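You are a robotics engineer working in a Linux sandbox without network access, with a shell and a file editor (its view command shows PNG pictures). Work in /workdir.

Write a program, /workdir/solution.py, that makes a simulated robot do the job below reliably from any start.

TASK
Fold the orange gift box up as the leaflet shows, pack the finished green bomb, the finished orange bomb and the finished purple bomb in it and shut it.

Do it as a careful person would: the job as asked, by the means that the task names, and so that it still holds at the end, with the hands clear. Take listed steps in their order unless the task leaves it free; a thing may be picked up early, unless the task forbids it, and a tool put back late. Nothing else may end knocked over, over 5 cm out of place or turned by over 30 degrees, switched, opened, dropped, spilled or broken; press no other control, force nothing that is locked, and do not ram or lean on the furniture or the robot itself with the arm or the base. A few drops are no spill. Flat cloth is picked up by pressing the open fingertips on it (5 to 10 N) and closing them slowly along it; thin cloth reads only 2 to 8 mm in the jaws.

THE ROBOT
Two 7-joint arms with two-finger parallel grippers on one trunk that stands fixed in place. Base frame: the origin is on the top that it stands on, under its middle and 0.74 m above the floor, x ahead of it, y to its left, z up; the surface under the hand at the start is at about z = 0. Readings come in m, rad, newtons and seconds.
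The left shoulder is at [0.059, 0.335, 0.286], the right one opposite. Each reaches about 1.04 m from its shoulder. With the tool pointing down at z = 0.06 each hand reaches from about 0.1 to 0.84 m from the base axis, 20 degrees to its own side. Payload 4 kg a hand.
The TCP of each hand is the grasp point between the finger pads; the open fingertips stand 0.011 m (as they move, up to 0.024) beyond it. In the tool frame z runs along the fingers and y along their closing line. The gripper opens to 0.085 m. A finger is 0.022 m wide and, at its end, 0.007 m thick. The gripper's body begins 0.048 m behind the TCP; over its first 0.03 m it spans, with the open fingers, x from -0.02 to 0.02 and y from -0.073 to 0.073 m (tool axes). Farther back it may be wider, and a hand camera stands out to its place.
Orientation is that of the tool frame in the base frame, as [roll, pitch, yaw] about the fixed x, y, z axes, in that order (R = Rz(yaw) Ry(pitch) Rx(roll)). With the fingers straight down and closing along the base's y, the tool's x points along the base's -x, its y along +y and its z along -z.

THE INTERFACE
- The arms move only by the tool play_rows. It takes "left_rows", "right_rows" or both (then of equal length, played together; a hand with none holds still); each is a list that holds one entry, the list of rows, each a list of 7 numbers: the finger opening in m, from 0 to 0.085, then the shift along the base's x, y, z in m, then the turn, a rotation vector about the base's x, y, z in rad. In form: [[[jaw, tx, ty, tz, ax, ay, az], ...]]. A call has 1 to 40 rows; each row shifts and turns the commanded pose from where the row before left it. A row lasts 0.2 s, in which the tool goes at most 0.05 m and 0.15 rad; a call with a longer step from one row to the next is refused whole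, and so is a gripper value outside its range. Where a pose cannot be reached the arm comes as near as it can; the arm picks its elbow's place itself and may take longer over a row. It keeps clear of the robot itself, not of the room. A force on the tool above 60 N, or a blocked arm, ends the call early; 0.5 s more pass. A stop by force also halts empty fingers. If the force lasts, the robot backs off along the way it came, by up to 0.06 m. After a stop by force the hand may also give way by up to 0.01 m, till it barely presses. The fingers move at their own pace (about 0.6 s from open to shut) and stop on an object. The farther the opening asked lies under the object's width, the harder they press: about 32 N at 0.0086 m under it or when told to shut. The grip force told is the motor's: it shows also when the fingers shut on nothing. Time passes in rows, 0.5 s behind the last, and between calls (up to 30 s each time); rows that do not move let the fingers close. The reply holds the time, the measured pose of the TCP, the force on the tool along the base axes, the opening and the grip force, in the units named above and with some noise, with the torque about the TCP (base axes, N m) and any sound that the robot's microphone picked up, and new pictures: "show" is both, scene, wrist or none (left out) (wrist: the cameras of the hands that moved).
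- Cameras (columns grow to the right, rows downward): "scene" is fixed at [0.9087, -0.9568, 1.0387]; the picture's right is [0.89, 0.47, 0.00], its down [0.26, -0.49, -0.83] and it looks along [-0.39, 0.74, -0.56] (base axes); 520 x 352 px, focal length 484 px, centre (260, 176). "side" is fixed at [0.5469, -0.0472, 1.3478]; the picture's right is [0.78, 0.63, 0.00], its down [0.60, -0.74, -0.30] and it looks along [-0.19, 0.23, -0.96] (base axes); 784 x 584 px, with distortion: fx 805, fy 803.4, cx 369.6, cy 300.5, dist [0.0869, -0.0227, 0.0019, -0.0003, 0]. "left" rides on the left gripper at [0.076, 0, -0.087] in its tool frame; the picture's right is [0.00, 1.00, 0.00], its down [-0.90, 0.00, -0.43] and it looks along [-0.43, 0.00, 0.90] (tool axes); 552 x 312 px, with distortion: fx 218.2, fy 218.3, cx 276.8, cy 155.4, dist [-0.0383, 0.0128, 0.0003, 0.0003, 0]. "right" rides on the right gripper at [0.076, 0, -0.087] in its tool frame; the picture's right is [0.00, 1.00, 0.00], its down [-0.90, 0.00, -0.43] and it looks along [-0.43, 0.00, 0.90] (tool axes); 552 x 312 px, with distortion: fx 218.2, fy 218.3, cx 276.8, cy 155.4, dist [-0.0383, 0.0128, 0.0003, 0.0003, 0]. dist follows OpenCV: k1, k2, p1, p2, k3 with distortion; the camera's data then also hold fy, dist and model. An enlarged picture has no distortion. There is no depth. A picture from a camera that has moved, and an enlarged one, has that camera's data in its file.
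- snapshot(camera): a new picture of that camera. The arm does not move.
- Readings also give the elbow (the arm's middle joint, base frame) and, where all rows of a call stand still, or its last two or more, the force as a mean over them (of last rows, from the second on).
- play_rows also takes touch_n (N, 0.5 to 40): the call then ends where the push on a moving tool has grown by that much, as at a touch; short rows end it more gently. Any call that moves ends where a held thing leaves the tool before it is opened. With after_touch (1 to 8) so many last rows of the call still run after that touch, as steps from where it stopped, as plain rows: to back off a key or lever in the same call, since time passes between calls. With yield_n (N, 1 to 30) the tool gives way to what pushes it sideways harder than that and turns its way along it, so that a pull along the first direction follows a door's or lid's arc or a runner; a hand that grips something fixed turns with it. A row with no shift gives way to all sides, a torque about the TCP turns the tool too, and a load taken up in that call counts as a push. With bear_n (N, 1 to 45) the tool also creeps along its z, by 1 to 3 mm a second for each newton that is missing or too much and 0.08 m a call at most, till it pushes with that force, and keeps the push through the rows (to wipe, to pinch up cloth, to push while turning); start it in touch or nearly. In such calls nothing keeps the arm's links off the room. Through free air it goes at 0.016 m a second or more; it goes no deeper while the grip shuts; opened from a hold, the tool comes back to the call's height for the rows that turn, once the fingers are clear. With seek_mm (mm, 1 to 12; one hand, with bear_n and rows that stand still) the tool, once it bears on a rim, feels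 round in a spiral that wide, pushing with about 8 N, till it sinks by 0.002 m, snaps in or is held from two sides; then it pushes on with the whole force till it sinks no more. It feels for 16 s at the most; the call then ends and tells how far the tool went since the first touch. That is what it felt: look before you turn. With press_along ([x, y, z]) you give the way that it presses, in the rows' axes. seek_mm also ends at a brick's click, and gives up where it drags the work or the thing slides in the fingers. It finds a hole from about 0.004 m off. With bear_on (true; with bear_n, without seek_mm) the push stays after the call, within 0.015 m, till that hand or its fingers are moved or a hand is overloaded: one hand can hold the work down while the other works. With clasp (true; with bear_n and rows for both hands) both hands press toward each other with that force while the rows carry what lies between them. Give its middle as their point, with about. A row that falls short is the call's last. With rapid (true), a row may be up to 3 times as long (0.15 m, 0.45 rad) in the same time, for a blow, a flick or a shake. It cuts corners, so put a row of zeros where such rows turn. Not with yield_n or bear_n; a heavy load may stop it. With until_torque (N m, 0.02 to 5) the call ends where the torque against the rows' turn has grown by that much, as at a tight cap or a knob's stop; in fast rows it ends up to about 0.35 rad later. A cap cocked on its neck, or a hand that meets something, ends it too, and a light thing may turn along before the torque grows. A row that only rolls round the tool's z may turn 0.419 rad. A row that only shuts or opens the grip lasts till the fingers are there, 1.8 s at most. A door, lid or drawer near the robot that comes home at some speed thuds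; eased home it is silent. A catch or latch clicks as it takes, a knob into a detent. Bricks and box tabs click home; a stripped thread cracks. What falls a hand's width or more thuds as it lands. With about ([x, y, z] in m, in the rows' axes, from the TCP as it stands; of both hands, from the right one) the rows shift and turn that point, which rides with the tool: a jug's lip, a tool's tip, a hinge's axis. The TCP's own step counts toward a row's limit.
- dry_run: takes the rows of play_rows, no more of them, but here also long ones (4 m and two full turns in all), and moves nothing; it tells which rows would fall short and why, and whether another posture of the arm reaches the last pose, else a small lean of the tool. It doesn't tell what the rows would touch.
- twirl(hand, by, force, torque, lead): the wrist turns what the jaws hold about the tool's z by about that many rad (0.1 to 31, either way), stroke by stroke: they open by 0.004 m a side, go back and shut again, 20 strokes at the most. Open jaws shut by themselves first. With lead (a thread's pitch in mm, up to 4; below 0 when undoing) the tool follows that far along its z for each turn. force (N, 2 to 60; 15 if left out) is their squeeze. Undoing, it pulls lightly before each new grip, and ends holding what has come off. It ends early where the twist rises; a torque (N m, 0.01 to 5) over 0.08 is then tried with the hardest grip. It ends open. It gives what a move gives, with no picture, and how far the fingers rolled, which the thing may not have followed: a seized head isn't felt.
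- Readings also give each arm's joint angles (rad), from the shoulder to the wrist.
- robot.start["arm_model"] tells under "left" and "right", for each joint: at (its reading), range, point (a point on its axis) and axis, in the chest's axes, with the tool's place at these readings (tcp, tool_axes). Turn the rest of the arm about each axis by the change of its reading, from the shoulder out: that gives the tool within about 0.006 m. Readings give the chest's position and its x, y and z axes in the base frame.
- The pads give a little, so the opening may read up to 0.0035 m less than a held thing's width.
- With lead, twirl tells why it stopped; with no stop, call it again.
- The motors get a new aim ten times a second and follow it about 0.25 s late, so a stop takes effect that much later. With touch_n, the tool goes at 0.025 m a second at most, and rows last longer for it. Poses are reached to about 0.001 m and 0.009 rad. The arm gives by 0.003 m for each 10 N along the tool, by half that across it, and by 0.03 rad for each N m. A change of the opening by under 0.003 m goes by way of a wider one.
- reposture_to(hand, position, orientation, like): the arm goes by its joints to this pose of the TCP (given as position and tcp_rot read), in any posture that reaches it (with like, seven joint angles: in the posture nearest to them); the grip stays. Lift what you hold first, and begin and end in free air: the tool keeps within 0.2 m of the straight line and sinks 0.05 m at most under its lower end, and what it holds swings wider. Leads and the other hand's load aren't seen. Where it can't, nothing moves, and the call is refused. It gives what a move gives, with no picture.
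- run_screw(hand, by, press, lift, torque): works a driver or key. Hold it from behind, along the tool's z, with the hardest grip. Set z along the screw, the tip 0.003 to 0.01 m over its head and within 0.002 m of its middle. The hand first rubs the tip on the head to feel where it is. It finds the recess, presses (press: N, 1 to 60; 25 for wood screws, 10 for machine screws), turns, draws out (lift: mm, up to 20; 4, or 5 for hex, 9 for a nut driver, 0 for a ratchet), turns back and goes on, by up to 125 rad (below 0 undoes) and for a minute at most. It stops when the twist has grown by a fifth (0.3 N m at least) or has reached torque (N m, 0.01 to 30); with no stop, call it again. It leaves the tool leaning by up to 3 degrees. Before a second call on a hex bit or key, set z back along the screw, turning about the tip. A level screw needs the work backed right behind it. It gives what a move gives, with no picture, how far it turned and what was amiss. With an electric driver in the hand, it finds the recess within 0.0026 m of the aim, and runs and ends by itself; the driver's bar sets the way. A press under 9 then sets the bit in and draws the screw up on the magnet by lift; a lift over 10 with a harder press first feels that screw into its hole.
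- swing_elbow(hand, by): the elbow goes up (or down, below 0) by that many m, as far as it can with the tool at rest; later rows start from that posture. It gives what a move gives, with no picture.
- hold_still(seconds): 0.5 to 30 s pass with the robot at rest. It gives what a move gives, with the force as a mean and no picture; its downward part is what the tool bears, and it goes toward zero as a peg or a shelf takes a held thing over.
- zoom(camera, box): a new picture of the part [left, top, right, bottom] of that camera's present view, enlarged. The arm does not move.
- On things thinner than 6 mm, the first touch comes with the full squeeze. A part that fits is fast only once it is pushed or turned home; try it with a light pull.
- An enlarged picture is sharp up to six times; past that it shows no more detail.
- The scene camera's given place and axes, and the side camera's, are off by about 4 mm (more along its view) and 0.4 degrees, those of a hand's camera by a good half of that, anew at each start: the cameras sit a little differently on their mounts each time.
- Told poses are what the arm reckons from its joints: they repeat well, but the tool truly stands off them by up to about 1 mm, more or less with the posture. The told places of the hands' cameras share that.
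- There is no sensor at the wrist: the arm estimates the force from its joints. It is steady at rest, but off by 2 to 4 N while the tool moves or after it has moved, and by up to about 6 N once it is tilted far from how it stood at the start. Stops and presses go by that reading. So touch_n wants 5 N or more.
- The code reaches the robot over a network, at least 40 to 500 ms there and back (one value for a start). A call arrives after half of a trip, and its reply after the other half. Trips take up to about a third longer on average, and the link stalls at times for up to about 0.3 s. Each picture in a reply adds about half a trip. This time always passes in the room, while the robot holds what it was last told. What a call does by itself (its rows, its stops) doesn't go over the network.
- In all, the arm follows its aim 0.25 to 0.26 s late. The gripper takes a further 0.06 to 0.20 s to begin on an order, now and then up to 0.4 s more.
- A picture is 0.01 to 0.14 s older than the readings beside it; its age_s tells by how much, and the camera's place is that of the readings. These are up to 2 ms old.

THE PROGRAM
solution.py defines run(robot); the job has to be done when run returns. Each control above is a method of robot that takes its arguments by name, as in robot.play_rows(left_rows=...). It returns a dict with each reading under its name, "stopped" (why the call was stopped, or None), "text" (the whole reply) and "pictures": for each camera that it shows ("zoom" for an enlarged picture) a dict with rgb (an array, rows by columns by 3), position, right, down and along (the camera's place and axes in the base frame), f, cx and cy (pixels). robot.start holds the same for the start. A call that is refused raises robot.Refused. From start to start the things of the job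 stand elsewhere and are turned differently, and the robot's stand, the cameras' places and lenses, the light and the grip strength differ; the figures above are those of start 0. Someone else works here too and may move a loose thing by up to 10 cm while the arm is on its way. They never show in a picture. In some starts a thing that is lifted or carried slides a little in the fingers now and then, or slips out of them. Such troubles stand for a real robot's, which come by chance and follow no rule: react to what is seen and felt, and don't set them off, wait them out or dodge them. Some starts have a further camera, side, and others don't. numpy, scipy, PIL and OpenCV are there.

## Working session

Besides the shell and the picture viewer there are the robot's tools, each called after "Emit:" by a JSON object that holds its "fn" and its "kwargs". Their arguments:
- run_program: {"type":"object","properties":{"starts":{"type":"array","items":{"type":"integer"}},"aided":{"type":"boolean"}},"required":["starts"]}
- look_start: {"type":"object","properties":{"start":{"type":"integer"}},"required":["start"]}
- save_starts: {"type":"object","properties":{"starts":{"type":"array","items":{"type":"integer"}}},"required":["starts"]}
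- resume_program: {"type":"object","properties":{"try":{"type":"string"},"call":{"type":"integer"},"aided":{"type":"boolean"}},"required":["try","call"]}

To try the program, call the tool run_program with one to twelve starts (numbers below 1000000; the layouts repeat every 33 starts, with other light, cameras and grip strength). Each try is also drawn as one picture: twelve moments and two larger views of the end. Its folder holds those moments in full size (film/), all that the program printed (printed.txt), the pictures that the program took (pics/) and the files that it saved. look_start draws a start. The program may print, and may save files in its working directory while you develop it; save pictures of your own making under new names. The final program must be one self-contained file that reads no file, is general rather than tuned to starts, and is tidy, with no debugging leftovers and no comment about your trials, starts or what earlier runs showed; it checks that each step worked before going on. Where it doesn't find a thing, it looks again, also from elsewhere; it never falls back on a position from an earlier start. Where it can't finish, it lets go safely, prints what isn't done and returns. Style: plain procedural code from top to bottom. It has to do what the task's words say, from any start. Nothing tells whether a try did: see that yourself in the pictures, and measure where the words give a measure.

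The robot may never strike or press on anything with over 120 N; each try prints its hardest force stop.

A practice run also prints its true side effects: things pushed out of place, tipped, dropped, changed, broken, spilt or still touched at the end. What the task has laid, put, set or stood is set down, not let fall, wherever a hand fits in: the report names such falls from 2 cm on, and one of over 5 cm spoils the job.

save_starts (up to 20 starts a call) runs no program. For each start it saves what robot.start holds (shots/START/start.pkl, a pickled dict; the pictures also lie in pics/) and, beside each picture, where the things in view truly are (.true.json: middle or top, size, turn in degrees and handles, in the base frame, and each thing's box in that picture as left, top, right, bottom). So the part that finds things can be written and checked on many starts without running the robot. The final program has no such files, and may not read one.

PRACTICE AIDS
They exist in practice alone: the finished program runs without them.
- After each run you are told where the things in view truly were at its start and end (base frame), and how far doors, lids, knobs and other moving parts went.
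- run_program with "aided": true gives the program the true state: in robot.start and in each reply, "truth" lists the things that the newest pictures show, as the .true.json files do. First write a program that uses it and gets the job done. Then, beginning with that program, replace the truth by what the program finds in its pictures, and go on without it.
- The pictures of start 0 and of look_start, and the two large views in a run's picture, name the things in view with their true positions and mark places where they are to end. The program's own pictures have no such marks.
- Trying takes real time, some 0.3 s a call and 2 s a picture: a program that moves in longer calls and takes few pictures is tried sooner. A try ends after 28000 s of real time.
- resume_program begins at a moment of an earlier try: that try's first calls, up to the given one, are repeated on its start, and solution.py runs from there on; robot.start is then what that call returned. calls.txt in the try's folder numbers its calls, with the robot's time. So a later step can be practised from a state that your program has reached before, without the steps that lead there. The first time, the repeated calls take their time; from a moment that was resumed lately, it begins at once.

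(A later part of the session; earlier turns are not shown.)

```bash
cd /workdir && cat src/d_place.py
```

```text
# ---------------------------------------------------------------- where to work
# A `room` is a function that tells, for many poses of the box, how far some steps stay from all limits (-inf once it is under `least`).

# Balls that cover a hand: x, y and the distance behind the fingertips in the tool frame, and the radius.
HAND_BALLS = np.array([[0, 0, 8, 13], [0, 0, 45, 28], [0, 42, 78, 24], [0, -42, 78, 24], [0, 0, 130, 45], [80, 0, 122, 24],
                       [55, 25, 172, 30], [55, -25, 172, 30], [0, 0, 230, 45], [0, 0, 333, 50]], float)


def hand_balls(tcp, axes):
    return tcp[..., None, :] + (HAND_BALLS[:, :3] * [1, 1, -1] + [0, 0, 24]) @ axes.T


def rehearse(steps):
    """The poses, in the box's frame, that each side's hand takes in these steps, those taken together, and the spots that are pressed on."""
    kept = S.box, S.aim, S.holder
    S.box, S.aim, S.rehearsal = (0, 0, 90), dict(S.aim), []
    for step, *arguments in steps:
        step(*arguments)
    poses, pairs = {side: [] for side in SIDES}, []
    for key in S.rehearsal:
        for side in SIDES:
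            if key.get(arm(side)):
                place, axes = to_box(key[arm(side)][0]), turn(z=-90) @ key[arm(side)][1]
                for before, was in poses[side][-1:]:
                    swing = Rotation.from_matrix(axes @ was.T).as_rotvec(degrees=True)
                    if 50 < np.linalg.norm(place - before) and np.linalg.norm(swing) < 60:
                        poses[side].append(((place + before) / 2, turn(*swing / 2) @ was))
                poses[side].append((place, axes))
        if all(poses.values()):
            pairs.append([poses[side][-1] for side in SIDES])
    pressed = [to_box(key['pressed']) for key in S.rehearsal if 'pressed' in key]
    (S.box, S.aim, S.holder), S.rehearsal = kept, None
    return poses, pairs, pressed


def thinned(rows, size):
    """One of the rows for each cell of that size."""
    return rows[np.unique(np.round(rows / size), axis=0, return_index=True)[1]]


def dot(a, b):
    return (a * b).sum(-1, keepdims=True)


def elbow_for(hand, wrist):
    """Where the elbow is when it is up."""
    length = np.linalg.norm(wrist - SHOULDER[hand], axis=-1, keepdims=True)
    out = (wrist - SHOULDER[hand]) / length
    up = [0, 0, 1] - out * out[..., 2:]
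    run = np.clip((UPPER_ARM ** 2 - FOREARM ** 2 + length ** 2) / (2 * length), -UPPER_ARM, UPPER_ARM)
    return SHOULDER[hand] + run * out + up * np.sqrt((UPPER_ARM ** 2 - run ** 2) / (dot(up, up) + 1e-9))


def reach_margin(hand, tcp, fingers, camera):
    """How far, in mm or quarter degrees, an arm with its elbow up is from the trunk and from the limits of its elbow and wrist."""
    wrist = tcp - WRIST_BACK * fingers
    shoulder, out = SHOULDER[hand][:2], (wrist - SHOULDER[hand])[..., :2]
    from_trunk = np.linalg.norm(shoulder + out * np.clip(-dot(shoulder, out) / (dot(out, out) + 1), 0, 1), axis=-1, keepdims=True)
    length, forearm = np.linalg.norm(wrist - SHOULDER[hand], axis=-1, keepdims=True), (wrist - elbow_for(hand, wrist)) / FOREARM
    bend = np.degrees(np.arccos(np.clip(dot(forearm, fingers), -1, 1)))
    roll = np.degrees(np.arccos(np.clip(dot(forearm, camera) / (sin(bend) + 1e-6), -1, 1)))
    return np.min([from_trunk - 70, length - 250, 720 - length, 4 * (112 - bend), 4 * (bend - 8), 4 * (168 - roll)], 0)[..., 0]


def clearance(x, y, z, radius, obstacles):
    """How far balls stay from the obstacles; heights are known better and count more."""
    return np.min([np.maximum(on_map(distance, x, y) - radius, 3 * (z - height - radius)) for distance, height in obstacles], 0).min(-1)


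def hand_room(hand, tcp, axes, obstacles):
    """How much room a hand and its arm have at these places of the TCP."""
    return np.minimum(clearance(*np.moveaxis(hand_balls(tcp, axes), -1, 0), HAND_BALLS[:, 3], obstacles),
                      reach_margin(hand, tcp, axes[:, 2], axes[:, 0]))


def card_points(shapes):
    """Points along the card's edges, for each of these sets of crease angles."""
    return thinned(np.concatenate([along_outline(outline, 25)[0] for angles in shapes for outline in folded(angles).values()]), 20)


def card_room(boxes, card):
    """How far the card stays from other things; lying flat it passes under the robot."""
    room = clearance(*placed_at(card, boxes), card[:, 2], 5, S.things)
    raised = card[card[:, 2] > 10]
    return np.minimum(room, clearance(*placed_at(raised, boxes), raised[:, 2], -5, ROBOT_PARTS)) if len(raised) else room


def table_room(boxes, pressed=()):
    support = np.array([[90, 25, 0], [-90, 25, 0], [90, -25, 0], [-90, -25, 0], *pressed])
    return on_map(S.table, *placed_at(support, boxes)).min(-1) - 5


def ball_room(boxes, balls):
    return clearance(*placed_at(balls, boxes), balls[:, 2], balls[:, 3], S.things + ROBOT_PARTS)


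def as_row(pose):
    """A pose as nine numbers of like weight: its TCP, the way of its fingers and the way to its camera."""
    return [*pose[0], *(300 * pose[1][:, 2]), *(100 * pose[1][:, 0])]


def from_rows(rows, boxes):
    """The TCPs, fingers and cameras of such rows in the base frame, for many poses of the box."""
    return [np.stack(np.broadcast_arrays(*placed_at(part, boxes * [shift, shift, 1]), part[:, 2]), -1)
            for part, shift in ((rows[:, :3], 1), (rows[:, 3:6] / 300, 0), (rows[:, 6:9] / 100, 0))]


def arm_room(boxes, rows, side, hand):
    """The reach of the given hand, or else of the hand on that side of the box."""
    room = np.zeros(len(boxes))
    for name in HANDS:
        mine = np.full(len(boxes), name == hand) if hand else (side * sin(boxes[:, 2]) > 0) == (name == 'left')
        room[mine] = reach_margin(name, *from_rows(rows, boxes[mine])).min(-1)
    return room


def arms_apart(boxes, pairs):
    """How far each arm stays from the other arm and its hand, and the box from a turn at which the hands would change sides."""
    ends, chains = [np.stack(from_rows(rows, boxes)) for rows in (pairs[:, :9], pairs[:, 9:])], []
    for hand, (mine, others) in zip(HANDS, (ends, ends[::-1])):
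        tcp, fingers, _ = np.where(sin(boxes[:, 2, None, None]) > 0, mine, others)
        wrist = tcp - WRIST_BACK * fingers
        elbow = elbow_for(hand, wrist)
        chains.append([(SHOULDER[hand] + elbow) / 2, elbow, (elbow + wrist) / 2, wrist, (2 * wrist + tcp) / 3])
    gaps = [np.linalg.norm(a - b, axis=-1).min(-1) for i, a in enumerate(chains[0]) for j, b in enumerate(chains[1]) if min(i, j) < 3]
    return np.minimum(np.min(gaps, 0) - 130, 200 * abs(sin(boxes[:, 2])) - 10)


def room_within(limits):
    def room(boxes, least=-np.inf):
        margin = np.min([np.full(len(boxes), 99.)] + [apart(boxes, place) - 15 for place in S.too_tight], 0)
        for limit, *arguments in limits:
            for part in np.array_split(np.flatnonzero(margin >= least), len(boxes) // 3000 + 1):
                margin[part] = np.minimum(margin[part], limit(boxes[part], *arguments))
        return np.where(margin < least, -np.inf, margin)
    return room


def room_for(steps, shapes, hand=None):
    """The room of these steps, in which the card takes these shapes; with `hand`, that hand does them alone."""
    poses, pairs, pressed = rehearse(steps)
    limits = [(table_room, pressed), (card_room, card_points(shapes))]
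    for side in filter(poses.get, SIDES):
        balls = np.concatenate([np.c_[hand_balls(*pose), HAND_BALLS[:, 3]] for pose in poses[side]])
        limits += [(arm_room, thinned(np.array([as_row(pose) for pose in poses[side]]), 40), side, hand), (ball_room, thinned(balls, 20))]
    if pairs:
        limits += [(arms_apart, thinned(np.array([as_row(a) + as_row(b) for a, b in pairs]), 70))]
    return room_within(limits)


def any_of(rooms):
    return lambda boxes, least=-np.inf: np.max([room(boxes, least) for room in rooms], 0)


def all_of(rooms):
    return lambda boxes, least=-np.inf: room_within([(room, least) for room in rooms])(boxes, least)


def roomiest(rooms):
    """The key of the room that is largest where the box now is."""
    return max(rooms, key=lambda key: rooms[key](S.box[None])[0])


def lattice(*ranges):
    return np.stack(np.meshgrid(*ranges, indexing='ij'), -1).reshape(-1, len(ranges)).astype(float)


def offset(a, b):
    """The step from the pose b of the box to a."""
    step = np.array(a, float) - b
    step[..., 2] = wrap(step[..., 2])
    return step


def apart(a, b):
    """How far two poses of the box lie apart, as its outer parts feel it."""
    return np.linalg.norm(offset(a, b) * [1, 1, 2.6], axis=-1)


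def best_place(room, effort=lambda boxes: 0):
    """The best pose of the box and the room that it leaves."""
    def ranked(boxes, least):
        margin = room(boxes, least)
        order = np.argsort(0.07 * abs(wrap(boxes[:, 2] - 90)) + 0.015 * apart(boxes, S.box) + effort(boxes) - np.minimum(margin, 24))
        return boxes[order], margin[order]

    places = lattice(range(115, 520, 15), range(-360, 361, 20), range(-175, 180, 10))
    for least in (5, -30, -150):
        boxes, margin = ranked(places, least)
        if margin[0] > -np.inf:
            break
    around = lattice(range(-10, 11, 5), range(-12, 13, 6), range(-6, 7, 3))
    for count in (12, 1):
        boxes, margin = ranked((boxes[:count, None] + around).reshape(-1, 3), margin[0])
    return boxes[0], margin[0]


# ---------------------------------------------------------------- moving the box

def park(hand):
    """Take a hand out of the other's way."""
    travel({hand: world_pose([330, 1.55 * SHOULDER[hand][1], 300], pointing_down(0))})


def make_pushes():
    """Pushes on the flat blank's edges: the panel, the spot, the way into the card, and the blank's move after each stretch."""
    middle, radius, stretches = np.array([0., 48., 0.]), 168., np.array([0, 8, 16, 28, 44, 62, 82, 105, 130])
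    pushes = []
    for side in SIDES:
        for panel, X, Y, inward in (
                ('front', 30, -119, 90), ('front', 80, -119, 90), (('ear', side, -1), 151.5, -84, 180), (('ear', side, 1), 151.5, 84, 180),
                (('inner', side), 188, -49, 90), (('inner', side), 228, -47, 90), (('inner', side), 188, 49, -90),
                (('inner', side), 228, 47, -90), (('inner', side), 248.5, -28, 180), (('inner', side), 248.5, 28, 180),
                (('wing', side), 158, 179, 180), (('wing', side), 135, 201, -110), ('tuck', 94, 245, 180), ('tuck', 45, 282, -90)):
            spot, normal = np.array([side * X, Y, 0.]), np.array([side * cos(inward), sin(inward), 0.])
            for slant in (-12, 0, 12):
                way = turn(z=slant) @ normal
                spin = np.cross(spot - middle, way)[2] / radius ** 2
                moves = [[*(middle + t * np.sinc(spin * t / 2 / np.pi) * turn(z=np.degrees(spin * t / 2)) @ way
                            - turn(z=np.degrees(spin * t)) @ middle)[:2], np.degrees(spin * t)]
                         for t in stretches / np.hypot(1, spin * radius)]
                pushes.append((panel, spot, normal, moves))
    return pushes


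def composed(boxes, moves):
    """Poses of the box after moves given in its own frame."""
    c, s = cos(boxes[..., 2]), sin(boxes[..., 2])
    return boxes + np.stack(np.broadcast_arrays(c * moves[..., 0] - s * moves[..., 1], s * moves[..., 0] + c * moves[..., 1], moves[..., 2]), -1)


def tabulated(function):
    """A quick stand-in for a function of the box's pose."""
    table = np.stack([function(lattice(range(40, 581, 15), range(-450, 451, 15), [yaw])).reshape(37, 61) for yaw in range(-180, 181, 6)], -1)
    return lambda boxes: ndimage.map_coordinates(table, np.moveaxis((offset(boxes, 0) - [40, -450, -180]) / [15, 15, 6], -1, 0), order=1, cval=-99)


def cell_of(boxes, centre):
    """The poses' cells in a grid that is finest around the centre."""
    steps = offset(boxes, centre) * [1, 1, 2.6]
    return np.int32(np.clip(np.rint(np.sign(steps) * np.sqrt(abs(steps) / 1.5)), -20, 20) + 20) @ [41 * 41, 41, 1]


def push_search():
    """A function that searches all series of pushes. It yields, push by push, the poses newly reached (one for each cell around a centre),
    the nearest first, and the first push of the series to that one: the hand, its axes, the spot, the way in and the blank's poses."""
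    shape, card = folded(S.angles), card_points([S.angles])
    spots, normals, moves = map(np.array, zip(*[push[1:] for push in make_pushes() if shape[push[0]][:, 2].max() < 4]))
    clear = tabulated(lambda boxes: np.minimum(card_room(boxes, card), table_room(boxes) + 8))
    ground, ways = np.stack([MAP_X, MAP_Y, 0 * MAP_X], -1), [(hand, pointing_down(yaw)) for yaw in (0, 90, -90) for hand in HANDS]
    finger_rooms = np.stack([np.min([hand_room(hand, ground + [0, 0, 24], axes, S.things + ROBOT_PARTS), S.table - 6,
                                     reach_margin(hand, ground + [0, 0, 160], axes[:, 2], axes[:, 0])], 0) for hand, axes in ways], -1)
    finger_rooms = np.minimum(finger_rooms, 30 + 10 * np.array([axes[0, 0] for _, axes in ways]))

    def search(centre):
        beam, firsts, seen, least = S.box[None], None, [], min(clear(S.box[None])[0] - 2, 8)
        while len(beam):
            boxes = composed(beam[:, None, None], moves)
            tips = composed(boxes, (spots - 14 * normals)[:, None])
            rooms = np.minimum.accumulate(on_map(finger_rooms, tips[..., 0], tips[..., 1]), 2)
            free = np.logical_and.accumulate(clear(boxes) > least, -1) & (rooms.max(-1) > 8)
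            free[..., 0] = False
            found = np.argwhere(free)[np.argsort(apart(boxes[free], centre))]
            cells, index = np.unique(cell_of(boxes[tuple(found.T)], centre), return_index=True)
            found = found[np.sort(index[~np.isin(cells, seen)])]
            firsts = [firsts[i] if firsts else (*ways[rooms[i, j, k].argmax()], spots[j], normals[j], boxes[i, j, :k + 1]) for i, j, k in found]
            beam, seen = boxes[tuple(found.T)], np.union1d(seen, cells)
            if firsts:
                yield beam, firsts[0]
    return search


def plan_push(search, goal):
    """The first of a few pushes that bring the blank nearest to the goal."""
    best = apart(S.box, goal), None
    for count, (boxes, first) in enumerate(search(goal), 1):
        best = min(best, (apart(boxes[0], goal) + 5 * count, first), key=lambda plan: plan[0])
        if best[0] < 5 * count + 8:
            break
    return best[1]


def push_blank(hand, axes, spot, normal, boxes):
    def finger(box, off=0., z=-1.):
        way = turn(z=box[2]) @ normal
        return world_pose(to_world(spot, box) - way * (off + abs(way @ axes) @ [11, 7, 0]) + [0, 0, z], axes)

    hover = max(card_points([S.angles])[:, 2].max() + 30, 130)
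    park(other(hand))
    travel({hand: finger(boxes[0], 6, hover)})
    move(hand, [finger(boxes[0], 6, 25), (finger(boxes[0], 6), 4)] + [finger(box) for box in boxes] + [finger(boxes[-1], 4)], step=7)
    move(hand, [finger(boxes[-1], 4, hover)])
    S.box = boxes[-1]
    dbg('pushed to %s' % S.box, hand)


def push_into(room, slack):
    """Push the blank, with a look after each push, to the best place that pushes can reach."""
    search, pushes = push_search(), np.full(41 ** 3, 100)
    for count, (boxes, _) in enumerate(search(S.box), 1):
        pushes[cell_of(boxes, S.box)] = count
    goal, margin = best_place(room, lambda boxes: 0.7 * pushes[cell_of(boxes, S.box)])
    dbg('room %.0f, %.0f at %s' % (room(S.box[None])[0], margin, goal))
    for count in range(24):
        push = room(S.box[None])[0] < min(margin, 20) - slack - count / 3 and plan_push(search, goal)
        if not push:
            break
        push_blank(*push)
        look_from_above()


def on_front_wall(side, yaw, Z=45, gap=0, box=None):
    box = S.box if box is None else box
    return world_pose(to_world([side * 30, -51, Z], box), pointing_down(box[2] + yaw), gap)


def reach_front_wall(side, yaw):
    move(arm(side), [on_front_wall(side, yaw, 200), on_front_wall(side, yaw)])


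def plan_carry(goal):
    """The grip and the box's poses for the first stretch of a way to the goal, straight or by one stop, on which all has room."""
    def stretches(starts, ends):
        ways = starts[..., None, :] + np.linspace(0, 1, 13)[:, None] * offset(ends, starts)[..., None, :]
        margins = np.array([room(ways[:, 1:].reshape(-1, 3), -30).reshape(len(ways), -1).min(1) for room in rooms])
        return ways, margins.argmax(0), margins.max(0)

    grips = [(hand, side, yaw) for hand in HANDS for side in SIDES for yaw in (0, 180)]
    rooms = [room_for([(reach_front_wall, side, yaw)], [S.angles], hand) for hand, side, yaw in grips]
    stops = goal[None]
    if stretches(S.box, stops)[2][0] < 5:
        stops = np.r_[stops, lattice(range(130, 520, 25), range(-360, 361, 30), range(-180, 180, 15))]
        stops = stops[(any_of(rooms)(stops, 5) > 0) | (apart(stops, goal) == 0)]
    ways, best, margins = stretches(S.box, stops)
    choice = np.argmax(np.min([margins, stretches(stops, goal)[2]], 0).clip(-99, 10) - 0.01 * (apart(stops, S.box) + apart(stops, goal)))
    return *grips[best[choice]], ways[choice]


def carry(hand, side, yaw, way):
    """Slide the box along a way, holding it by its front wall."""
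    park(other(hand))
    travel({hand: on_front_wall(side, yaw, 200, 30)})
    move(hand, [on_front_wall(side, yaw, 45, 30), (on_front_wall(side, yaw), 6)])
    move(hand, [on_front_wall(side, yaw, 47, 0, box) for box in way[::2]] + [on_front_wall(side, yaw, 45, 0, way[-1])], step=12)
    S.box = way[-1]
    move(hand, [(on_front_wall(side, yaw, 45, 30), 4), on_front_wall(side, yaw, 200, 30)])
    dbg('carried to %s' % S.box, hand)


def carry_into(room, slack):
    goal, margin = best_place(room)
    dbg('room %.0f, %.0f at %s' % (room(S.box[None])[0], margin, goal))
    for _ in range(4):
        if room(S.box[None])[0] < min(margin, 20) - slack and apart(S.box, goal) > 5:
            carry(*plan_carry(goal))
            look_from_above()


def make_room(room, slack=5):
    """Push or carry the box until the coming steps have room, bring the hands to its sides and look at it."""
    if room(S.box[None])[0] < 10:
        (carry_into if angle('front') > 70 else push_into)(room, slack)
    travel({arm(side): ready(side) for side in SIDES})
    look()
```

```bash
cd /workdir && cat src/d_fold.py src/f_shut.py
```

```text
# ---------------------------------------------------------------- folding
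# In these steps `side` is the side of the box that the working hand comes from; the other hand holds the box.

def lift_edge(hand, edge, length, squeeze):
    """Crease a flat flap by pressing a fingertip against its end and raising it, first a little and then far.

    edge(r, z) is the pose with the finger's side r from the crease and z over the table."""
    move(hand, [edge(length + 8, 100), edge(length + 8, 30), edge(length + 8, 10)])
    level = np.clip(tip(hand)[2], -2.5, 2) if touch(hand, edge(length + 8, -6)) else -3
    dbg('touched', hand)
    r, path = length - squeeze, []
    for top, rest in ((14, 4), (46, 16)):
        arc = [edge(r * cos(a), level + r * sin(a)) for a in range(2, top + 1, 2)]
        path += [(edge(length + 6, level - 1.5), 2), (edge(r, level - 1.5), 5), (edge(r, level + 1), 2)] + arc + [(arc[-1], 8)]
        path += arc[-2:rest // 2 - 2:-1] + [(edge(length + 8, level + r * sin(rest)), 6), edge(length + 8, level + 3)]
    move(hand, path)
    dbg('lifted', hand)


def front_edge(side, camera, r, z):
    """The finger against the front wall's end, with the hand's camera to the front (1) or to the back (-1)."""
    return at(side, 40, -51 - r, z, -90 * camera, fwd=1.5, x=-11 * camera)


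def hold_back_wall(side):
    hand, pose = arm(-side), at(-side, -30, 100, 0, yaw=0, lean=30)
    hold_down(hand, pose, [shifted(pose, dz=100)])


def crease_front_wall(side, camera, squeeze):
    edge = partial(front_edge, side, camera)
    lift_edge(arm(side), edge, 68, squeeze)
    move(arm(side), [edge(76, 100), ready(side)])


def crease_back_wall(side, camera):
    """Curl the floor up by the front wall while the back wall is held down."""
    def curl(floor):
        wall, overlap = 18 + 1.25 * floor, np.interp(floor, [0, 20], [16, 22])
        return edge(102 * cos(floor) - 102 + 66 * cos(wall), max(102 * sin(floor) + 68 * sin(wall) - overlap, 4))

    edge = partial(front_edge, side, camera)
    path = [curl(a) for a in range(0, 58, 3)]
    move(arm(side), [edge(80, 100), edge(80, 20), edge(76, 4)] + path + [(path[-1], 5)] + path[:6:-2] + [edge(75, 100), ready(side)])


def hold_side_flap(side):
    hand, pose = arm(-side), at(-side, 175, 0, 0, yaw=0, lean=25, gap=72)
    hold_down(hand, pose, [shifted(pose, dz=130)], 42)


def behind_wall(side, X, Y, Z, back=0):
    return at(side, X, Y, Z, 180, 10, -back, y=-7)


def stand_back_wall(side, wing):
    """Swing the back wall and the lid up by the root of the lid's wing on the side `wing`."""
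    def push(a):
        if a <= 80:
            return behind_wall(wing, 110, 51 + 164 * cos(a), 160 * sin(a) - 24)
        return behind_wall(wing, 110, 52 + 136 * cos(a), 2 + 136 * sin(a))

    move(arm(side), [behind_wall(wing, 115, 222, 190), behind_wall(wing, 110, 226, 130), behind_wall(wing, 110, 226, 16)]
         + [push(a) for a in range(14, 123, 4)] + [push(a) for a in range(114, 49, -8)] + [behind_wall(wing, 112, 222, 110)])
    dbg('stood', arm(side))


def fold_back_wall(side, wing, top):
    """Fold the back wall far over, so that it springs back to upright."""
    def push(a):
        return behind_wall(wing, 50, 52 + 52 * cos(a), 2 + 52 * sin(a), np.interp(a, [110, 150], [20, 10]))

    hand = arm(side)
    under = [behind_wall(wing, 60, 215, 30), behind_wall(wing, 50, 150, 35, 5), behind_wall(wing, 50, 100, 45, 15)]
    move(hand, [behind_wall(wing, 112, 222, 110), behind_wall(wing, 112, 222, 30), under[0]]
         + [(pose, 5) for pose in under[1:] + [push(90)]] + [push(a) for a in [*range(95, 131, 5), *np.linspace(132, top, 10)]])
    wait(22)
    dbg('held', hand)
    move(hand, [push(a) for a in np.arange(top - 3, 89, -6)] + under[:0:-1] + [behind_wall(wing, 60, 170, 130), behind_wall(wing, 60, 170, 260)])
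    travel({hand: ready(side)})


def fold_front_wall(side, top):
    def push(a):
        along, height = (52 * cos(a), 2 + 52 * sin(a)) if a > 90 else (65 * cos(a), max(68 * sin(a) - 16, 4))
        return at(side, 30, -52 - along, height, fwd=np.interp(a, [90, 150], [0, 12]), x=-11)

    hand = arm(side)
    move(hand, [at(side, 60, -132, 130, x=-11), at(side, 30, -132, 40, x=-11), at(side, 30, -132, 4, x=-11)]
         + [push(a) for a in [*range(12, 139, 6), *np.linspace(140, top, 7)]])
    wait(22)
    dbg('held', hand)
    move(hand, [push(a) for a in np.arange(top, 60, -12)] + [at(side, 40, -100, 130), ready(side)])


def hold_floor(side, X=20, gap=66, lean=0):
    """Reach into the box from the front with the other hand and press its floor down, X off the middle."""
    pose = at(-side, X, 3, 0, lean=lean, fwd=16, gap=gap)
    hold_down(arm(-side), pose, [at(-side, X + 20, -80, 170, fwd=16, gap=gap), backed(pose, 100)], 42)


def fold_ear(side, end, top):
    """Sweep the ear of the back (end 1) or front (end -1) wall into the box and press it over.

    The fingertip pushes near the ear's foot, so that the wall is not tipped, and the hand lies low to pass the lid's wing."""
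    def pose(X, Y, a=0):
        fwd = np.interp(a, [20, 110], [-5, 22] if end > 0 else [5, 0])
        yaw = np.interp(a, [100, 150], [-90, -110]) if end > 0 else -90
        return at(side, X, end * Y, np.interp(a, [60, 110], [13, 15]), yaw, np.interp(a, [60, 110], [55, 50]), fwd)

    def push(a):
        along, off = np.interp(a, [0, 30, 80, 150], [36, 36, 32, 36]), 11 * abs(cos(a)) + 4.5 * abs(sin(a)) + 1.25
        return pose(104 + along * cos(a) + off * sin(a), 51 - along * sin(a) + off * cos(a), a)

    hand = arm(side)
    move(hand, [pose(178, 20), pose(175, 104), pose(137, 104), (pose(137, 75), 2)] + [push(a) for a in np.linspace(0, top, 15)])
    wait(6)
    dbg('ear', hand)
    move(hand, [push(a) for a in np.linspace(top - 15, 80, 5)] + [pose(178, 20, 60)])


def fold_ears(side, tops):
    """Fold the ears of one side; tops maps an ear's end to the angle that it is pressed over to."""
    hand, beside = arm(side), at(side, 190, -10, 110, lean=50, fwd=10)
    move(hand, [beside])
    for end, top in tops.items():
        fold_ear(side, end, top)
    move(hand, [beside, ready(side)])


def square_front_wall(side):
    """Push the front wall in until its ears stand on the floor."""
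    def pose(X, Y, Z):
        return at(side, X, Y, Z, lean=50, fwd=12)

    move(arm(side), [pose(170, -70, 110), pose(135, -95, 50), pose(92, -85, 50), (pose(92, -61, 50), 6), (pose(92, -61, 50), 5),
                     (pose(92, -85, 50), 5), pose(170, -85, 110), ready(side)])


def square_back_wall(side, to):
    """Set the back wall to this angle by pinching the lid's wing."""
    def pose(Z, gap):
        return at(side, 132 + 0.27 * (Z - 124), 51 + Z * cos(to), Z, yaw=0, lean=15, fwd=to - 90, gap=gap)

    move(arm(side), [at(side, 190, 10, 220, yaw=0, lean=15, gap=85), pose(200, 85), pose(124, 85), (pose(124, 0), 12), (pose(124, 0), 6),
                     (pose(124, 30), 8), pose(200, 40), at(side, 190, 10, 220, yaw=0, lean=15), ready(side)])


def crease_side(side, squeeze):
    def edge(r, z):
        return at(side, 107 + r, -22, z, 180, lean=-1.5, x=11)

    lift_edge(arm(side), edge, 141.5, squeeze)
    move(arm(side), [edge(155, 130), ready(side)])


def roll_side(side, sprung):
    """Stand a creased side flap up (or catch one that has sprung out again) and roll its inner wall over the ears."""
    def rolling(roll, out=0, up=0):
        """The inner finger bears on the inner wall; from 90 degrees on the outer one backs the outer wall."""
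        d = np.interp(roll, [0, 90, 150, 180], [42, 44, 44, 35])
        X = 107 - 5.9 * sin(roll / 2) - d * sin(roll) + 1.25 * cos(roll)
        Z = 69.75 + 5.9 * cos(roll / 2) + d * cos(roll) + 1.25 * sin(roll)
        lean = np.interp(roll, [0, 30, 80, 145, 165], [0, 0, 28, 8, 0])
        corner = np.interp(roll + lean, [0, 45, 70, 90, 110], [13, 11, 7, 4, 0])
        gap = np.interp(roll, [0, 40, 80], [0, 70, 76]) if roll <= 80 else (108.5 + np.interp(roll, [80, 120], [10, 0]) - X) / cos(lean)
        return at(side, X + out, -10, Z + up, lean=lean, gap=gap, y=gap / 2 + corner)

    hand, S.clicked = arm(side), False
    if sprung:
        move(hand, [rolling(90, 70, 90), rolling(90, 70, 3), (rolling(90, 0, 5), 10)])
    else:
        move(hand, [at(side, 270, -10, 130), at(side, 270, -10, 10)]
             + [at(side, 107 + 137 * cos(a), -10, max(137 * sin(a) - 22, 6), y=13) for a in range(8, 89, 4)])
        dbg('edge', hand)
        move(hand, [rolling(a) for a in range(10, 81, 10)])
    for rolls in (range(90, 121, 10), range(130, 151, 5), range(155, 166, 5)):
        move(hand, [rolling(a) for a in rolls])
    dbg('rolled', hand)


def straddle_side(side):
    move(arm(side), [at(side, 104, -10, 130, gap=40), at(side, 100, -10, 33, gap=40)])


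def seat_tab(side):
    """Pinch a rolled side wall, ever lower, and draw it down until its tab clicks into the slot; then press its top."""
    hand = arm(side)
    for Z in (33, 23, 14):
        move(hand, [(at(side, 104, -10, Z, gap=14), 3), (at(side, 104, -10, Z), 8)])
        move(hand, [(at(side, 104, -10, Z - 9), 5)])
        dbg('down', hand)
        if S.clicked and S.rehearsal is None:
            break
    move(hand, [(at(side, 104, -10, Z - 9, gap=20), 3), at(side, 104, -10, 86, gap=20), (at(side, 102, -10, 82), 3), (at(side, 102, -10, 66), 8)])
    dbg('pressed', hand)
    move(hand, [(at(side, 102, -10, 86), 2), at(side, 104, -10, 110), at(side, 150, -50, 160), ready(side)])


def fold_wing(side, top):
    """Sweep a wing of the lid forward and press it over, so that it stays turned inward."""
    def pose(X, Y):
        return at(side, X, Y, 112, lean=52, fwd=10)

    def push(a):
        along, off = 47, 11 * abs(cos(a)) + 4.5 * abs(sin(a)) + 1.25
        return pose(96.3 + along * cos(a) + off * sin(a), 51 - along * sin(a) + off * cos(a))

    hand = arm(side)
    move(hand, [pose(200, 0), pose(195, 95), pose(150, 95)] + [push(a) for a in np.linspace(-20, top, 16)])
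    wait(5)
    move(hand, [push(a) for a in np.arange(top - 13, 70, -13)] + [pose(200, -10), ready(side)])


def crease_tuck(side, back=58, forward=35):
    """Pinch the tuck and bend it forward while the lid goes back."""
    def grip(share, gap=0., s=14):
        lid, a = -back * share, forward * share
        axes = turn(z=S.box[2]) @ turn(x=a) @ turn(y=side * 15) @ pointing_down(0 if side > 0 else 180)
        return world_pose(to_world([side * 42, 51 - 98.9 * sin(lid) - s * sin(a), 69.45 + 98.9 * cos(lid) + s * cos(a)]), axes, gap)

    hand, aside = arm(side), at(side, 200, -10, 270, yaw=0, lean=15)
    move(hand, [aside, grip(0, 50, 85), grip(0, 50), (grip(0), 5)])
    move(hand, [grip(share) for share in np.linspace(0.05, 1, 20)])
    wait(12)
    dbg('bent', hand)
    move(hand, [grip(share) for share in np.linspace(0.95, 0.5, 8)] + [(grip(0.5, 50), 4), grip(0.5, 50, 85), aside, ready(side)])


# ---------------------------------------------------------------- shutting
# The hand of `side` works on the lid, while a fingertip of the other hand backs the box.

LEAN=50
def backstop(side, X, Y):
    return at(-side, X, Y, 44, lean=LEAN, fwd=-11, x=11)


def way_behind(side):
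    return [shifted(backstop(side, 135, 68), dz=110), backstop(side, 130, 68), backstop(side, 66, 68)]


def on_tuck(lid, tuck, s):
    """Y and Z of the spot on the tuck's outer face that lies s from its crease."""
    a = lid + tuck
    return np.array([53 - 98.9 * sin(lid) - s * sin(a) + 1.25 * cos(a), 69.45 + 98.9 * cos(lid) + s * cos(a) + 1.25 * sin(a)])


def bend_lid(side, lid0, tuck0):
    """Bring the lid forward and the tuck in with one fingertip, on the tuck's end and then on its face, and hold them so."""
    def finger(a):
        tuck = np.interp(a, [lid0 + tuck0, max(lid0 + tuck0 + 10, 60), 90, 140], [tuck0, 75, 93, 121])
        fwd = np.interp(a, [40, 110, 160], [-28, 0, 8])
        s, x = (63, 10) if a - fwd < 90 else (42, -11)
        return at(side, -50, *on_tuck(a - tuck, tuck, s), lean=5, fwd=fwd, x=x)

    hand, stopper, first, way = arm(side), arm(-side), lid0 + tuck0, way_behind(side)
    play([{hand: at(side, 200, -40, 260), stopper: way[0]}, {hand: at(side, -50, -10, 270, lean=5), stopper: way[1]}])
    move(hand, [shifted(finger(first - 12), dz=40)] + [(finger(first - a), 2) for a in (12, 8, 4, 0)]
         + [finger(a) for a in np.arange(first + 3, 101, 3)])
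    dbg('upright', hand)
    play([{stopper: way[2]}, {stopper: backstop(side, 66, 53), 'rows': 5}] + [{hand: finger(a)} for a in range(102, 167, 3)] + [{'rows': 30}])
    dbg('bent', hand)
    move(hand, [(at(side, -50, -85, 110, lean=5), 10), at(side, -45, -90, 180, lean=5), at(side, 100, -80, 220, lean=8)])
    play([{stopper: pose} for pose in way[::-1]] + [{hand: ready(side), stopper: ready(-side)}])


def shut_lid(side, yaw, lid0, tuck0):
    """With the open hand astride the lid's edge, the front finger guides the tuck inside the front wall and the rear one presses the lid home."""
    def astride(front, rear):
        span = np.subtract(rear, front)
        return at(side, -35, *(front + span / 2), yaw, lean=3, fwd=angle_of(*span), gap=np.hypot(*span))

    def guiding(lid, tuck, s, gap=84):
        fwd = np.interp(lid + tuck, [90, 170, 187], [-10, 12, 20])
        return astride(on_tuck(lid, tuck, s), on_tuck(lid, tuck, s) + gap * np.array([cos(fwd), sin(fwd)]))

    def on_lid(lid):
        return np.array([51 - 43 * sin(lid) + 1.25 * cos(lid), 69.45 + 43 * cos(lid) + 1.25 * sin(lid)])

    hand, stopper, way, entry = arm(side), arm(-side), way_behind(side), min(max(lid0, 48), 62)
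    start = guiding(min(lid0, 62) - 4, tuck0 - 10, 45)
    play([{hand: at(side, 100, -40, 240, yaw, gap=84), stopper: way[0]}, {hand: shifted(start, dz=220 - start[0][2]), stopper: way[1]},
          {stopper: way[2]}, {stopper: backstop(side, 66, 53), 'rows': 5}, {hand: start}])
    move(hand, [guiding(min(lid0, 62) * (1 - t * t) + entry * t * t, tuck0 + (121 - tuck0) * t, 45 - 9 * t) for t in np.linspace(0, 1, 22)])
    dbg('entry', hand)
    move(hand, [guiding(lid, 121, 36, 84 - 30 * t) for t, lid in zip(np.linspace(0, 1, 10), np.linspace(entry, 65, 10))])
    dbg('inside', hand)
    move(hand, [(astride([-62, 77], on_lid(68)), 8)])
    dbg('handed over', hand)
    move(hand, [(astride([-68, 72], on_lid(84)), 6), (astride([-68, 64], on_lid(96)), 6)])
    dbg('home', hand)
    move(hand, [(astride([-51, 63], on_lid(96)), 6), (astride([-51, 63], on_lid(96)), 40)])
    dbg('held', hand)
    move(hand, [(astride([-64, 64], on_lid(96)), 4), (astride([-64, 85], [8, 85]), 8), astride([-64, 160], [8, 160])])
    play([{stopper: pose} for pose in way[::-1]] + [{hand: ready(side), stopper: ready(-side)}])
```

```bash
cd /workdir && cat src/e_pack.py src/c_see.py src/c_view.py
```

```text
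# ---------------------------------------------------------------- packing

def around_bomb(centre, axes, gap):
    """The pose with the pads' ends just past a bomb's middle."""
    return world_pose(centre + 3.5 * axes[:, 2], axes, gap)


def way_in(X, fwd, gap):
    """The poses that bring a bomb down over the front wall and onto the box's floor."""
    axes = at(1, 0, 0, 0, fwd=fwd)[1]
    return [around_bomb(to_world([X, Y, Z]), axes, gap) for Y, Z in ((-45, 280), (-45, 205), (-8, 138), (-3, 62), (-3, 27))]


def reach_in(fwd):
    move(arm(1), way_in(0, fwd, 50))


def room_at_bomb(hand, centre, axes, obstacles=()):
    tall = [thing for thing in S.things if thing[1] > 100] + ROBOT_PARTS
    return min(hand_room(hand, *around_bomb(centre + [0, 0, z], axes, 50)[:2], [*tall, *obstacles]) for z in (0, 120, 245))


def packing_room():
    """The room to reach into the box with hands that get at the bombs, the box being well clear of these."""
    def clear_of_bombs(boxes):
        return clearance(*placed_at(card, boxes), 0, 0, around)

    card, outside = card_points([S.angles]), [centre for centre in S.bombs.values() if not in_box(centre)]
    around, able = [(disc(*centre[:2], 75), 1) for centre in outside], set()
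    for centre in outside:
        margins = {hand: max(room_at_bomb(hand, centre, pointing_down(yaw)) for yaw in range(0, 360, 30)) for hand in HANDS}
        able.add(tuple(hand for hand in HANDS if margins[hand] >= min(20, max(margins.values()))))
    return all_of([any_of([room_for([(reach_in, fwd)], [S.angles], hand) for hand in hands for fwd in (0, 20)]) for hands in able]
                  + [room_within([(clear_of_bombs,)])])


def choose_grip(colour, X):
    """The hand, its lean and its axes at the bomb that suit both the picking and the putting."""
    def worth(choice):
        hand, fwd, axes = choice
        putting = way_in(X, fwd, 50)
        room = min([40, room_at_bomb(hand, centre, axes, box)] + [hand_room(hand, *pose[:2], S.things + ROBOT_PARTS) for pose in putting]
                   + [np.linalg.norm(centre + y * axes[:, 1] - place) - 25 for y in (-43, 43) for place in neighbours])
        swing = abs(split(hand, around_bomb(centre, axes, 50))[1] - split(hand, putting[0])[1])
        return room - 0.5 * fwd - 0.03 * swing - 0.01 * abs(centre[1] - SHOULDER[hand][1])

    centre, neighbours = S.bombs[colour], [place for name, place in S.bombs.items() if name != colour]
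    along, across, _ = np.moveaxis(to_box(np.stack([MAP_X, MAP_Y, 0 * MAP_X], -1)), -1, 0)
    box = [(distance_from((abs(along) < 110) & (across > front) & (across < back)), height) for front, back, height in ((-55, 55, 72), (0, 105, 230))]
    box *= not in_box(centre)
    return max(((hand, fwd, turn(z=yaw) @ at(1, 0, 0, 0, fwd=fwd)[1]) for hand in HANDS for fwd in (0, 10, 20) for yaw in range(-180, 180, 10)), key=worth)


def holds_bomb(hand):
    return 46 < measured(hand)[2] < 56 and S.last[hand + '_grip_force'] > 1.5


def in_box(centre):
    X, Y, _ = to_box(centre)
    return abs(X) < 100 and abs(Y) < 48


def find_again(colour):
    """Look for a bomb from above. One that was let go over the box and is not seen anywhere else lies in it."""
    last = S.bombs[colour]
    for x, y in [(last[0] + 60, last[1])] + [(440, 0), (300, 280), (300, -280)] * (not in_box(last)):
        centre, fit = seek_bomb(views_from_above(x, y), colour, last)
        dbg_bomb(colour, centre, fit)
        if fit > 0.35:
            S.bombs[colour] = centre
            break
    else:
        if not in_box(last):
            raise Failed(f'the {colour} bomb is not to be seen')
    note_things()


def pick_up(colour, hand, axes):
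    """Home in on a bomb, close on it gently and lift it. Returns the pose in which it was gripped."""
    first = S.bombs[colour]
    travel({hand: around_bomb(first + [0, 0, 245], axes, 72)})
    for height in (170, 60):
        for _ in range(3):
            aimed = S.bombs[colour]
            move(hand, [around_bomb(aimed + [0, 0, height], axes, 72)])
            centre, fit = seek_bomb([take_view(hand)], colour, aimed)
            dbg_bomb(colour, centre, fit)
            if fit < 0.35 or np.linalg.norm(centre - first) > 25:
                raise Failed(f'the {colour} bomb is no longer where it was')
            S.bombs[colour] = centre
            if np.linalg.norm(centre - aimed) < 10:
                break
    move(hand, [around_bomb(centre + [0, 0, 45], axes, 72), (around_bomb(centre, axes, 72), 5), (around_bomb(centre, axes, 56), 3)])
    for gap in (52, 48, 45):
        move(hand, [(shifted(S.aim[hand], gap=gap), 4)])
        dbg('closed %s' % S.last[hand + '_grip_force'], hand)
        if S.last[hand + '_grip_force'] > 3:
            break
    gripped = S.aim[hand]
    if not holds_bomb(hand) or move(hand, [(shifted(gripped, dz=15), 3), shifted(gripped, dz=115)], carrying=True):
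        raise Failed(f'the {colour} bomb was not picked up')
    return gripped


def put_in(colour, hand, fwd, X, gripped):
    """Carry the held bomb over the box, look at the box once more and set the bomb down in it; if that cannot be done, put it back."""
    def carry_to(poses, step):
        lost = move(hand, poses, step=step, carrying=True) or not holds_bomb(hand)
        S.bombs[colour] = measured(hand)[0]
        if lost:
            raise Failed(f'the {colour} bomb slipped')

    gap = gripped[2]
    try:
        carry_to([high(gripped)] + way_in(X, fwd, gap)[:2], 35)
        look([hand])
        path = way_in(X, fwd, gap)
        carry_to([path[2], path[3], (path[4], 6)], 25)
    except Failed:
        if holds_bomb(hand):
            carry_to([high(S.aim[hand]), high(gripped), shifted(gripped, dz=15), (gripped, 3)], 25)
        raise
    dbg('down', hand)
    move(hand, [(shifted(path[4], gap=gap + 6), 3), shifted(path[2], gap=gap + 6)])


def pack(colour, side):
    """Set a bomb down near the box's middle, slide it to that side (0: leave it there) and see that it is inside."""
    def finger(X, Z):
        return at(side, X, 0, Z, fwd=fwd, y=-7)

    hand, fwd, axes = choose_grip(colour, 15 * side)
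    dbg('grip %s %s %s %.0f' % (colour, hand, fwd, angle_of(*axes[:2, 0])))
    park(other(hand))
    if in_box(S.bombs[colour]):
        travel({hand: way_in(0, fwd, 0)[1]})
    else:
        put_in(colour, hand, fwd, 15 * side, pick_up(colour, hand, axes))
    if side:
        move(hand, [finger(-25, 135), finger(-25, 17), (finger(31, 17), 10), finger(20, 17), finger(0, 135)])
    move(hand, [way_in(0, fwd, 0)[1]])
    find_again(colour)
    if in_box(S.bombs[colour]):
        del S.bombs[colour]


# ---------------------------------------------------------------- maps of the table

CELL = 4.
MAP_X, MAP_Y = np.meshgrid(np.arange(-300, 800, CELL), np.arange(-850, 850, CELL), indexing='ij')


def on_map(values, x, y):
    i = np.clip(np.rint((x - MAP_X[0, 0]) / CELL).astype(int), 0, MAP_X.shape[0] - 1)
    j = np.clip(np.rint((y - MAP_Y[0, 0]) / CELL).astype(int), 0, MAP_X.shape[1] - 1)
    return values[i, j]


def distance_from(region):
    """Each cell's distance from a region, below zero inside it."""
    return CELL * (ndimage.distance_transform_edt(~region) - ndimage.distance_transform_edt(region))


def disc(x, y, radius):
    return np.hypot(MAP_X - x, MAP_Y - y) - radius


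# The trunk, its foot and the arms' bases, each with what lies behind it, as a map of distances and a height.
ROBOT_PARTS = [(np.hypot(np.maximum(MAP_X - x, 0), abs(MAP_Y) - y) - radius, height)
               for x, y, radius, height in ((0, 0, 28, 1000), (40, 0, 35, 70), (60, 330, 55, 400))]


# ---------------------------------------------------------------- the table and what stands on it

def from_above(views, image_of):
    """A map of the table's plane: the mean of an image over the views that show each cell, and their number."""
    total, count = 0, 0
    for view in views:
        u, v, _ = project(view, np.stack([MAP_X, MAP_Y, 0 * MAP_X], -1))
        total, count = total + pixel(image_of(view) * view.free, u, v), count + pixel(view.free, u, v, False)
    return total / np.maximum(count, 1), count


def find_table(views):
    """Take the rectangle that holds the most cells of the table's colour and the fewest others."""
    def best_span(sums):
        rise = np.r_[0, np.cumsum(sums)]
        end = (rise - np.minimum.accumulate(rise)).argmax()
        return slice(rise[:end + 1].argmin(), end)

    def rectangle(yaw):
        cells = [np.rint((cos(a) * MAP_X + sin(a) * MAP_Y)[::2, ::2] / 8 + 150).astype(int) for a in (yaw, yaw + 90)]
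        turned, across = np.bincount((300 * cells[0] + cells[1]).ravel(), votes[::2, ::2].ravel(), 90000).reshape(300, 300), slice(110, 190)
        for _ in range(3):
            along = best_span(turned[:, across].sum(1))
            across = best_span(turned[along].sum(0))
        return turned[along, across].sum(), yaw, along, across

    votes, _ = from_above(views, lambda view: np.where((abs(view.chroma) < 0.1) & (view.shade > -0.8), 1, np.where(view.card > 0, -0.3, -1)))
    _, yaw, *spans = max(map(rectangle, range(-45, 45)), key=lambda found: found[0])
    inside = [abs((cos(a) * MAP_X + sin(a) * MAP_Y) / 8 + 150.5 - (span.start + span.stop) / 2) < (span.stop - span.start) / 2
              for a, span in zip((yaw, yaw + 90), spans)]
    S.table = -distance_from(inside[0] & inside[1])


def bomb_pixels(view, colour):
    """1 where the picture has the bomb's colour, -1 where it has not, 0 where it cannot tell."""
    red, green, blue = np.moveaxis(view.colour, -1, 0)
    if colour == 'orange':
        return view.card * ~near_card(view, 3)
    mine = (green > 1.2 * red) & (green > 1.2 * blue) if colour == 'green' else (blue > 1.35 * green) & (red > 1.1 * green)
    return (2. * (mine & (view.colour.sum(-1) > 0.3)) - 1) * view.free


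def seek_bomb(views, colour, near=None):
    """The best place for a ball of that colour, with other colours around it, and how well it fits (up to 1)."""
    def fits(places):
        heights = BOMB_RADIUS + np.where(on_map(S.board, *places.T) < 0, BOARD_HEIGHT, 0)
        centres, total, count = np.c_[places, heights], 0, 0
        for view, image in zip(views, images):
            rays = centres - view.place
            right = np.cross(view.axes[:, 1], rays)
            right, down = (way / np.linalg.norm(way, axis=1, keepdims=True) for way in (right, np.cross(rays, right)))
            seen = pixel(image, *project(view, centres[:, None] + ring[:, :1] * right[:, None] + ring[:, 1:] * down[:, None])[:2])
            total, count = total + seen @ signs, count + abs(seen) @ abs(signs)
        return centres, total / (count + 0.2 * len(views)) - (0 if near is None else np.linalg.norm(centres[:, :2] - near[:2], axis=1) / 1500)

    ring = BOMB_RADIUS * np.array([[share * cos(a), share * sin(a)] for share in (0.6, 0.88, 1.12, 1.3) for a in range(0, 360, 20)])
    signs, images = np.repeat([1, 1, -1, -1], 18) / 72, [bomb_pixels(view, colour) for view in views]
    places = np.stack([MAP_X, MAP_Y, 0 * MAP_X + 32], -1)[(S.table > -10) & (S.leaflet > -20)]
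    places = places[sum(pixel(ndimage.maximum_filter(image, 5), *project(view, places)[:2]) for view, image in zip(views, images)) > 0, :2]
    if not len(places):
        return None, 0
    centres, scores = fits(places)
    centres, scores = fits(centres[scores.argmax(), :2] + lattice(range(-6, 7), range(-6, 7)))
    return centres[scores.argmax()], scores.max()


def find_leaflet(views):
    """The distances from the leaflet, which is known by its orange drawings."""
    drawn, count = from_above(views, lambda view: (view.chroma > 0.2) & ~near_card(view, 6))
    drawn = ndimage.binary_opening((drawn > 0.22) & (count > 0) & (S.table > 25) & (S.board > 60), iterations=2)
    if not drawn.any():
        return disc(0, 0, -1000)
    groups, _ = ndimage.label(distance_from(drawn) < 70)
    cells = np.argwhere(drawn & (groups == np.bincount(groups[drawn]).argmax()))
    return distance_from(cv2.fillConvexPoly(np.zeros(drawn.shape, np.uint8), cv2.convexHull(np.int32(cells[:, ::-1])), 1) > 0) - 25


def note_things():
    """List what the hands and the card must keep clear of, each as a map of distances and a height."""
    S.things = [(S.board, BOARD_HEIGHT + 1), (S.leaflet, 280)] + [(disc(*centre[:2], 30), 74) for centre in S.bombs.values() if not in_box(centre)]


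def find_things(views):
    """Find the bombs, the board under them and the leaflet. Tells whether all bombs were seen."""
    S.board, S.leaflet, found = disc(0, 0, np.inf), disc(0, 0, -1000), {}
    for colour in ('green', 'purple', 'orange'):
        found[colour], fit = seek_bomb(views, colour, np.mean([*found.values()], 0) if colour == 'orange' else None)
        dbg_log(colour, found[colour], '%.2f' % fit)
        if fit < 0.35:
            return False
    a, b = max(((a, b) for a in found.values() for b in found.values()), key=lambda ends: np.linalg.norm(ends[0] - ends[1]))
    X, Y, _ = np.moveaxis(to_box(np.stack([MAP_X, MAP_Y, 0 * MAP_X], -1), [*(a + b)[:2] / 2, angle_of(*(b - a)[:2])]), -1, 0)
    S.bombs, S.board = found, distance_from((abs(X) < 50 + np.linalg.norm(b - a) / 2) & (abs(Y) < 60))
    S.leaflet = find_leaflet(views)
    note_things()
    return True


# ---------------------------------------------------------------- looking

def views_from_above(x, y, yaw=0):
    travel({hand: world_pose([np.clip(x, 300, 450), np.clip(y, -280, 280) + side * 150, 380], pointing_down(side * yaw), 85)
            for hand, side in zip(HANDS, SIDES)})
    return [take_view(hand) for hand in HANDS]


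def survey():
    """Find the table, the flat blank and the other things, and learn from the blank how the cameras sit on the hands."""
    def fitted(views, box):
        return refine(views, box, {}, dict.fromkeys(NAMES, 0.01), (2.5, 0.25))

    for x, y in ((440, 0), (400, 200), (400, -200)):
        S.table, S.mounts = -disc(150, 0, 380), {hand: np.zeros(6) for hand in HANDS}
        views = views_from_above(x, y)
        find_table(views)
        for view in views:
            read_colours(view)
        box, _, _, met = max((fitted(views, box) for box in seek_box(views, np.array([300., 0, 0]), {}, 400, 180)), key=lambda fit: fit[3])
        if met < 0.5:
            continue
        x, y, _ = to_world([0, 59, 0], box)
        for yaw in (60, -60, 0):
            views += views_from_above(x + 45 * cos(yaw), y, yaw)
        S.box, _, S.mounts, met = fitted(views, box)
        find_table(views)
        dbg_seen('survey', met)
        if met > 0.7 and find_things(views):
            return
    raise Failed('finding the blank and the bombs')


def look(hands=HANDS):
    """See where the box is and what the creases that were worked on have come to."""
    if not follow([take_view(hand) for hand in hands]):
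        raise Failed('the box is not as expected')


def look_from_above():
    """Find the box from above, if need be from several places. Returns the views."""
    x, y, _ = to_world([0, 59, 0])
    for spot, reach in (((x + 45, y), 130), ((x, y, 50), 200), ((440, 0), 400), ((400, 200), 400), ((400, -200), 400)):
        views = views_from_above(*spot)
        if follow(views, reach):
            return views
        S.hoped = {**S.angles, **S.hoped}
    raise Failed('finding the box again')
```

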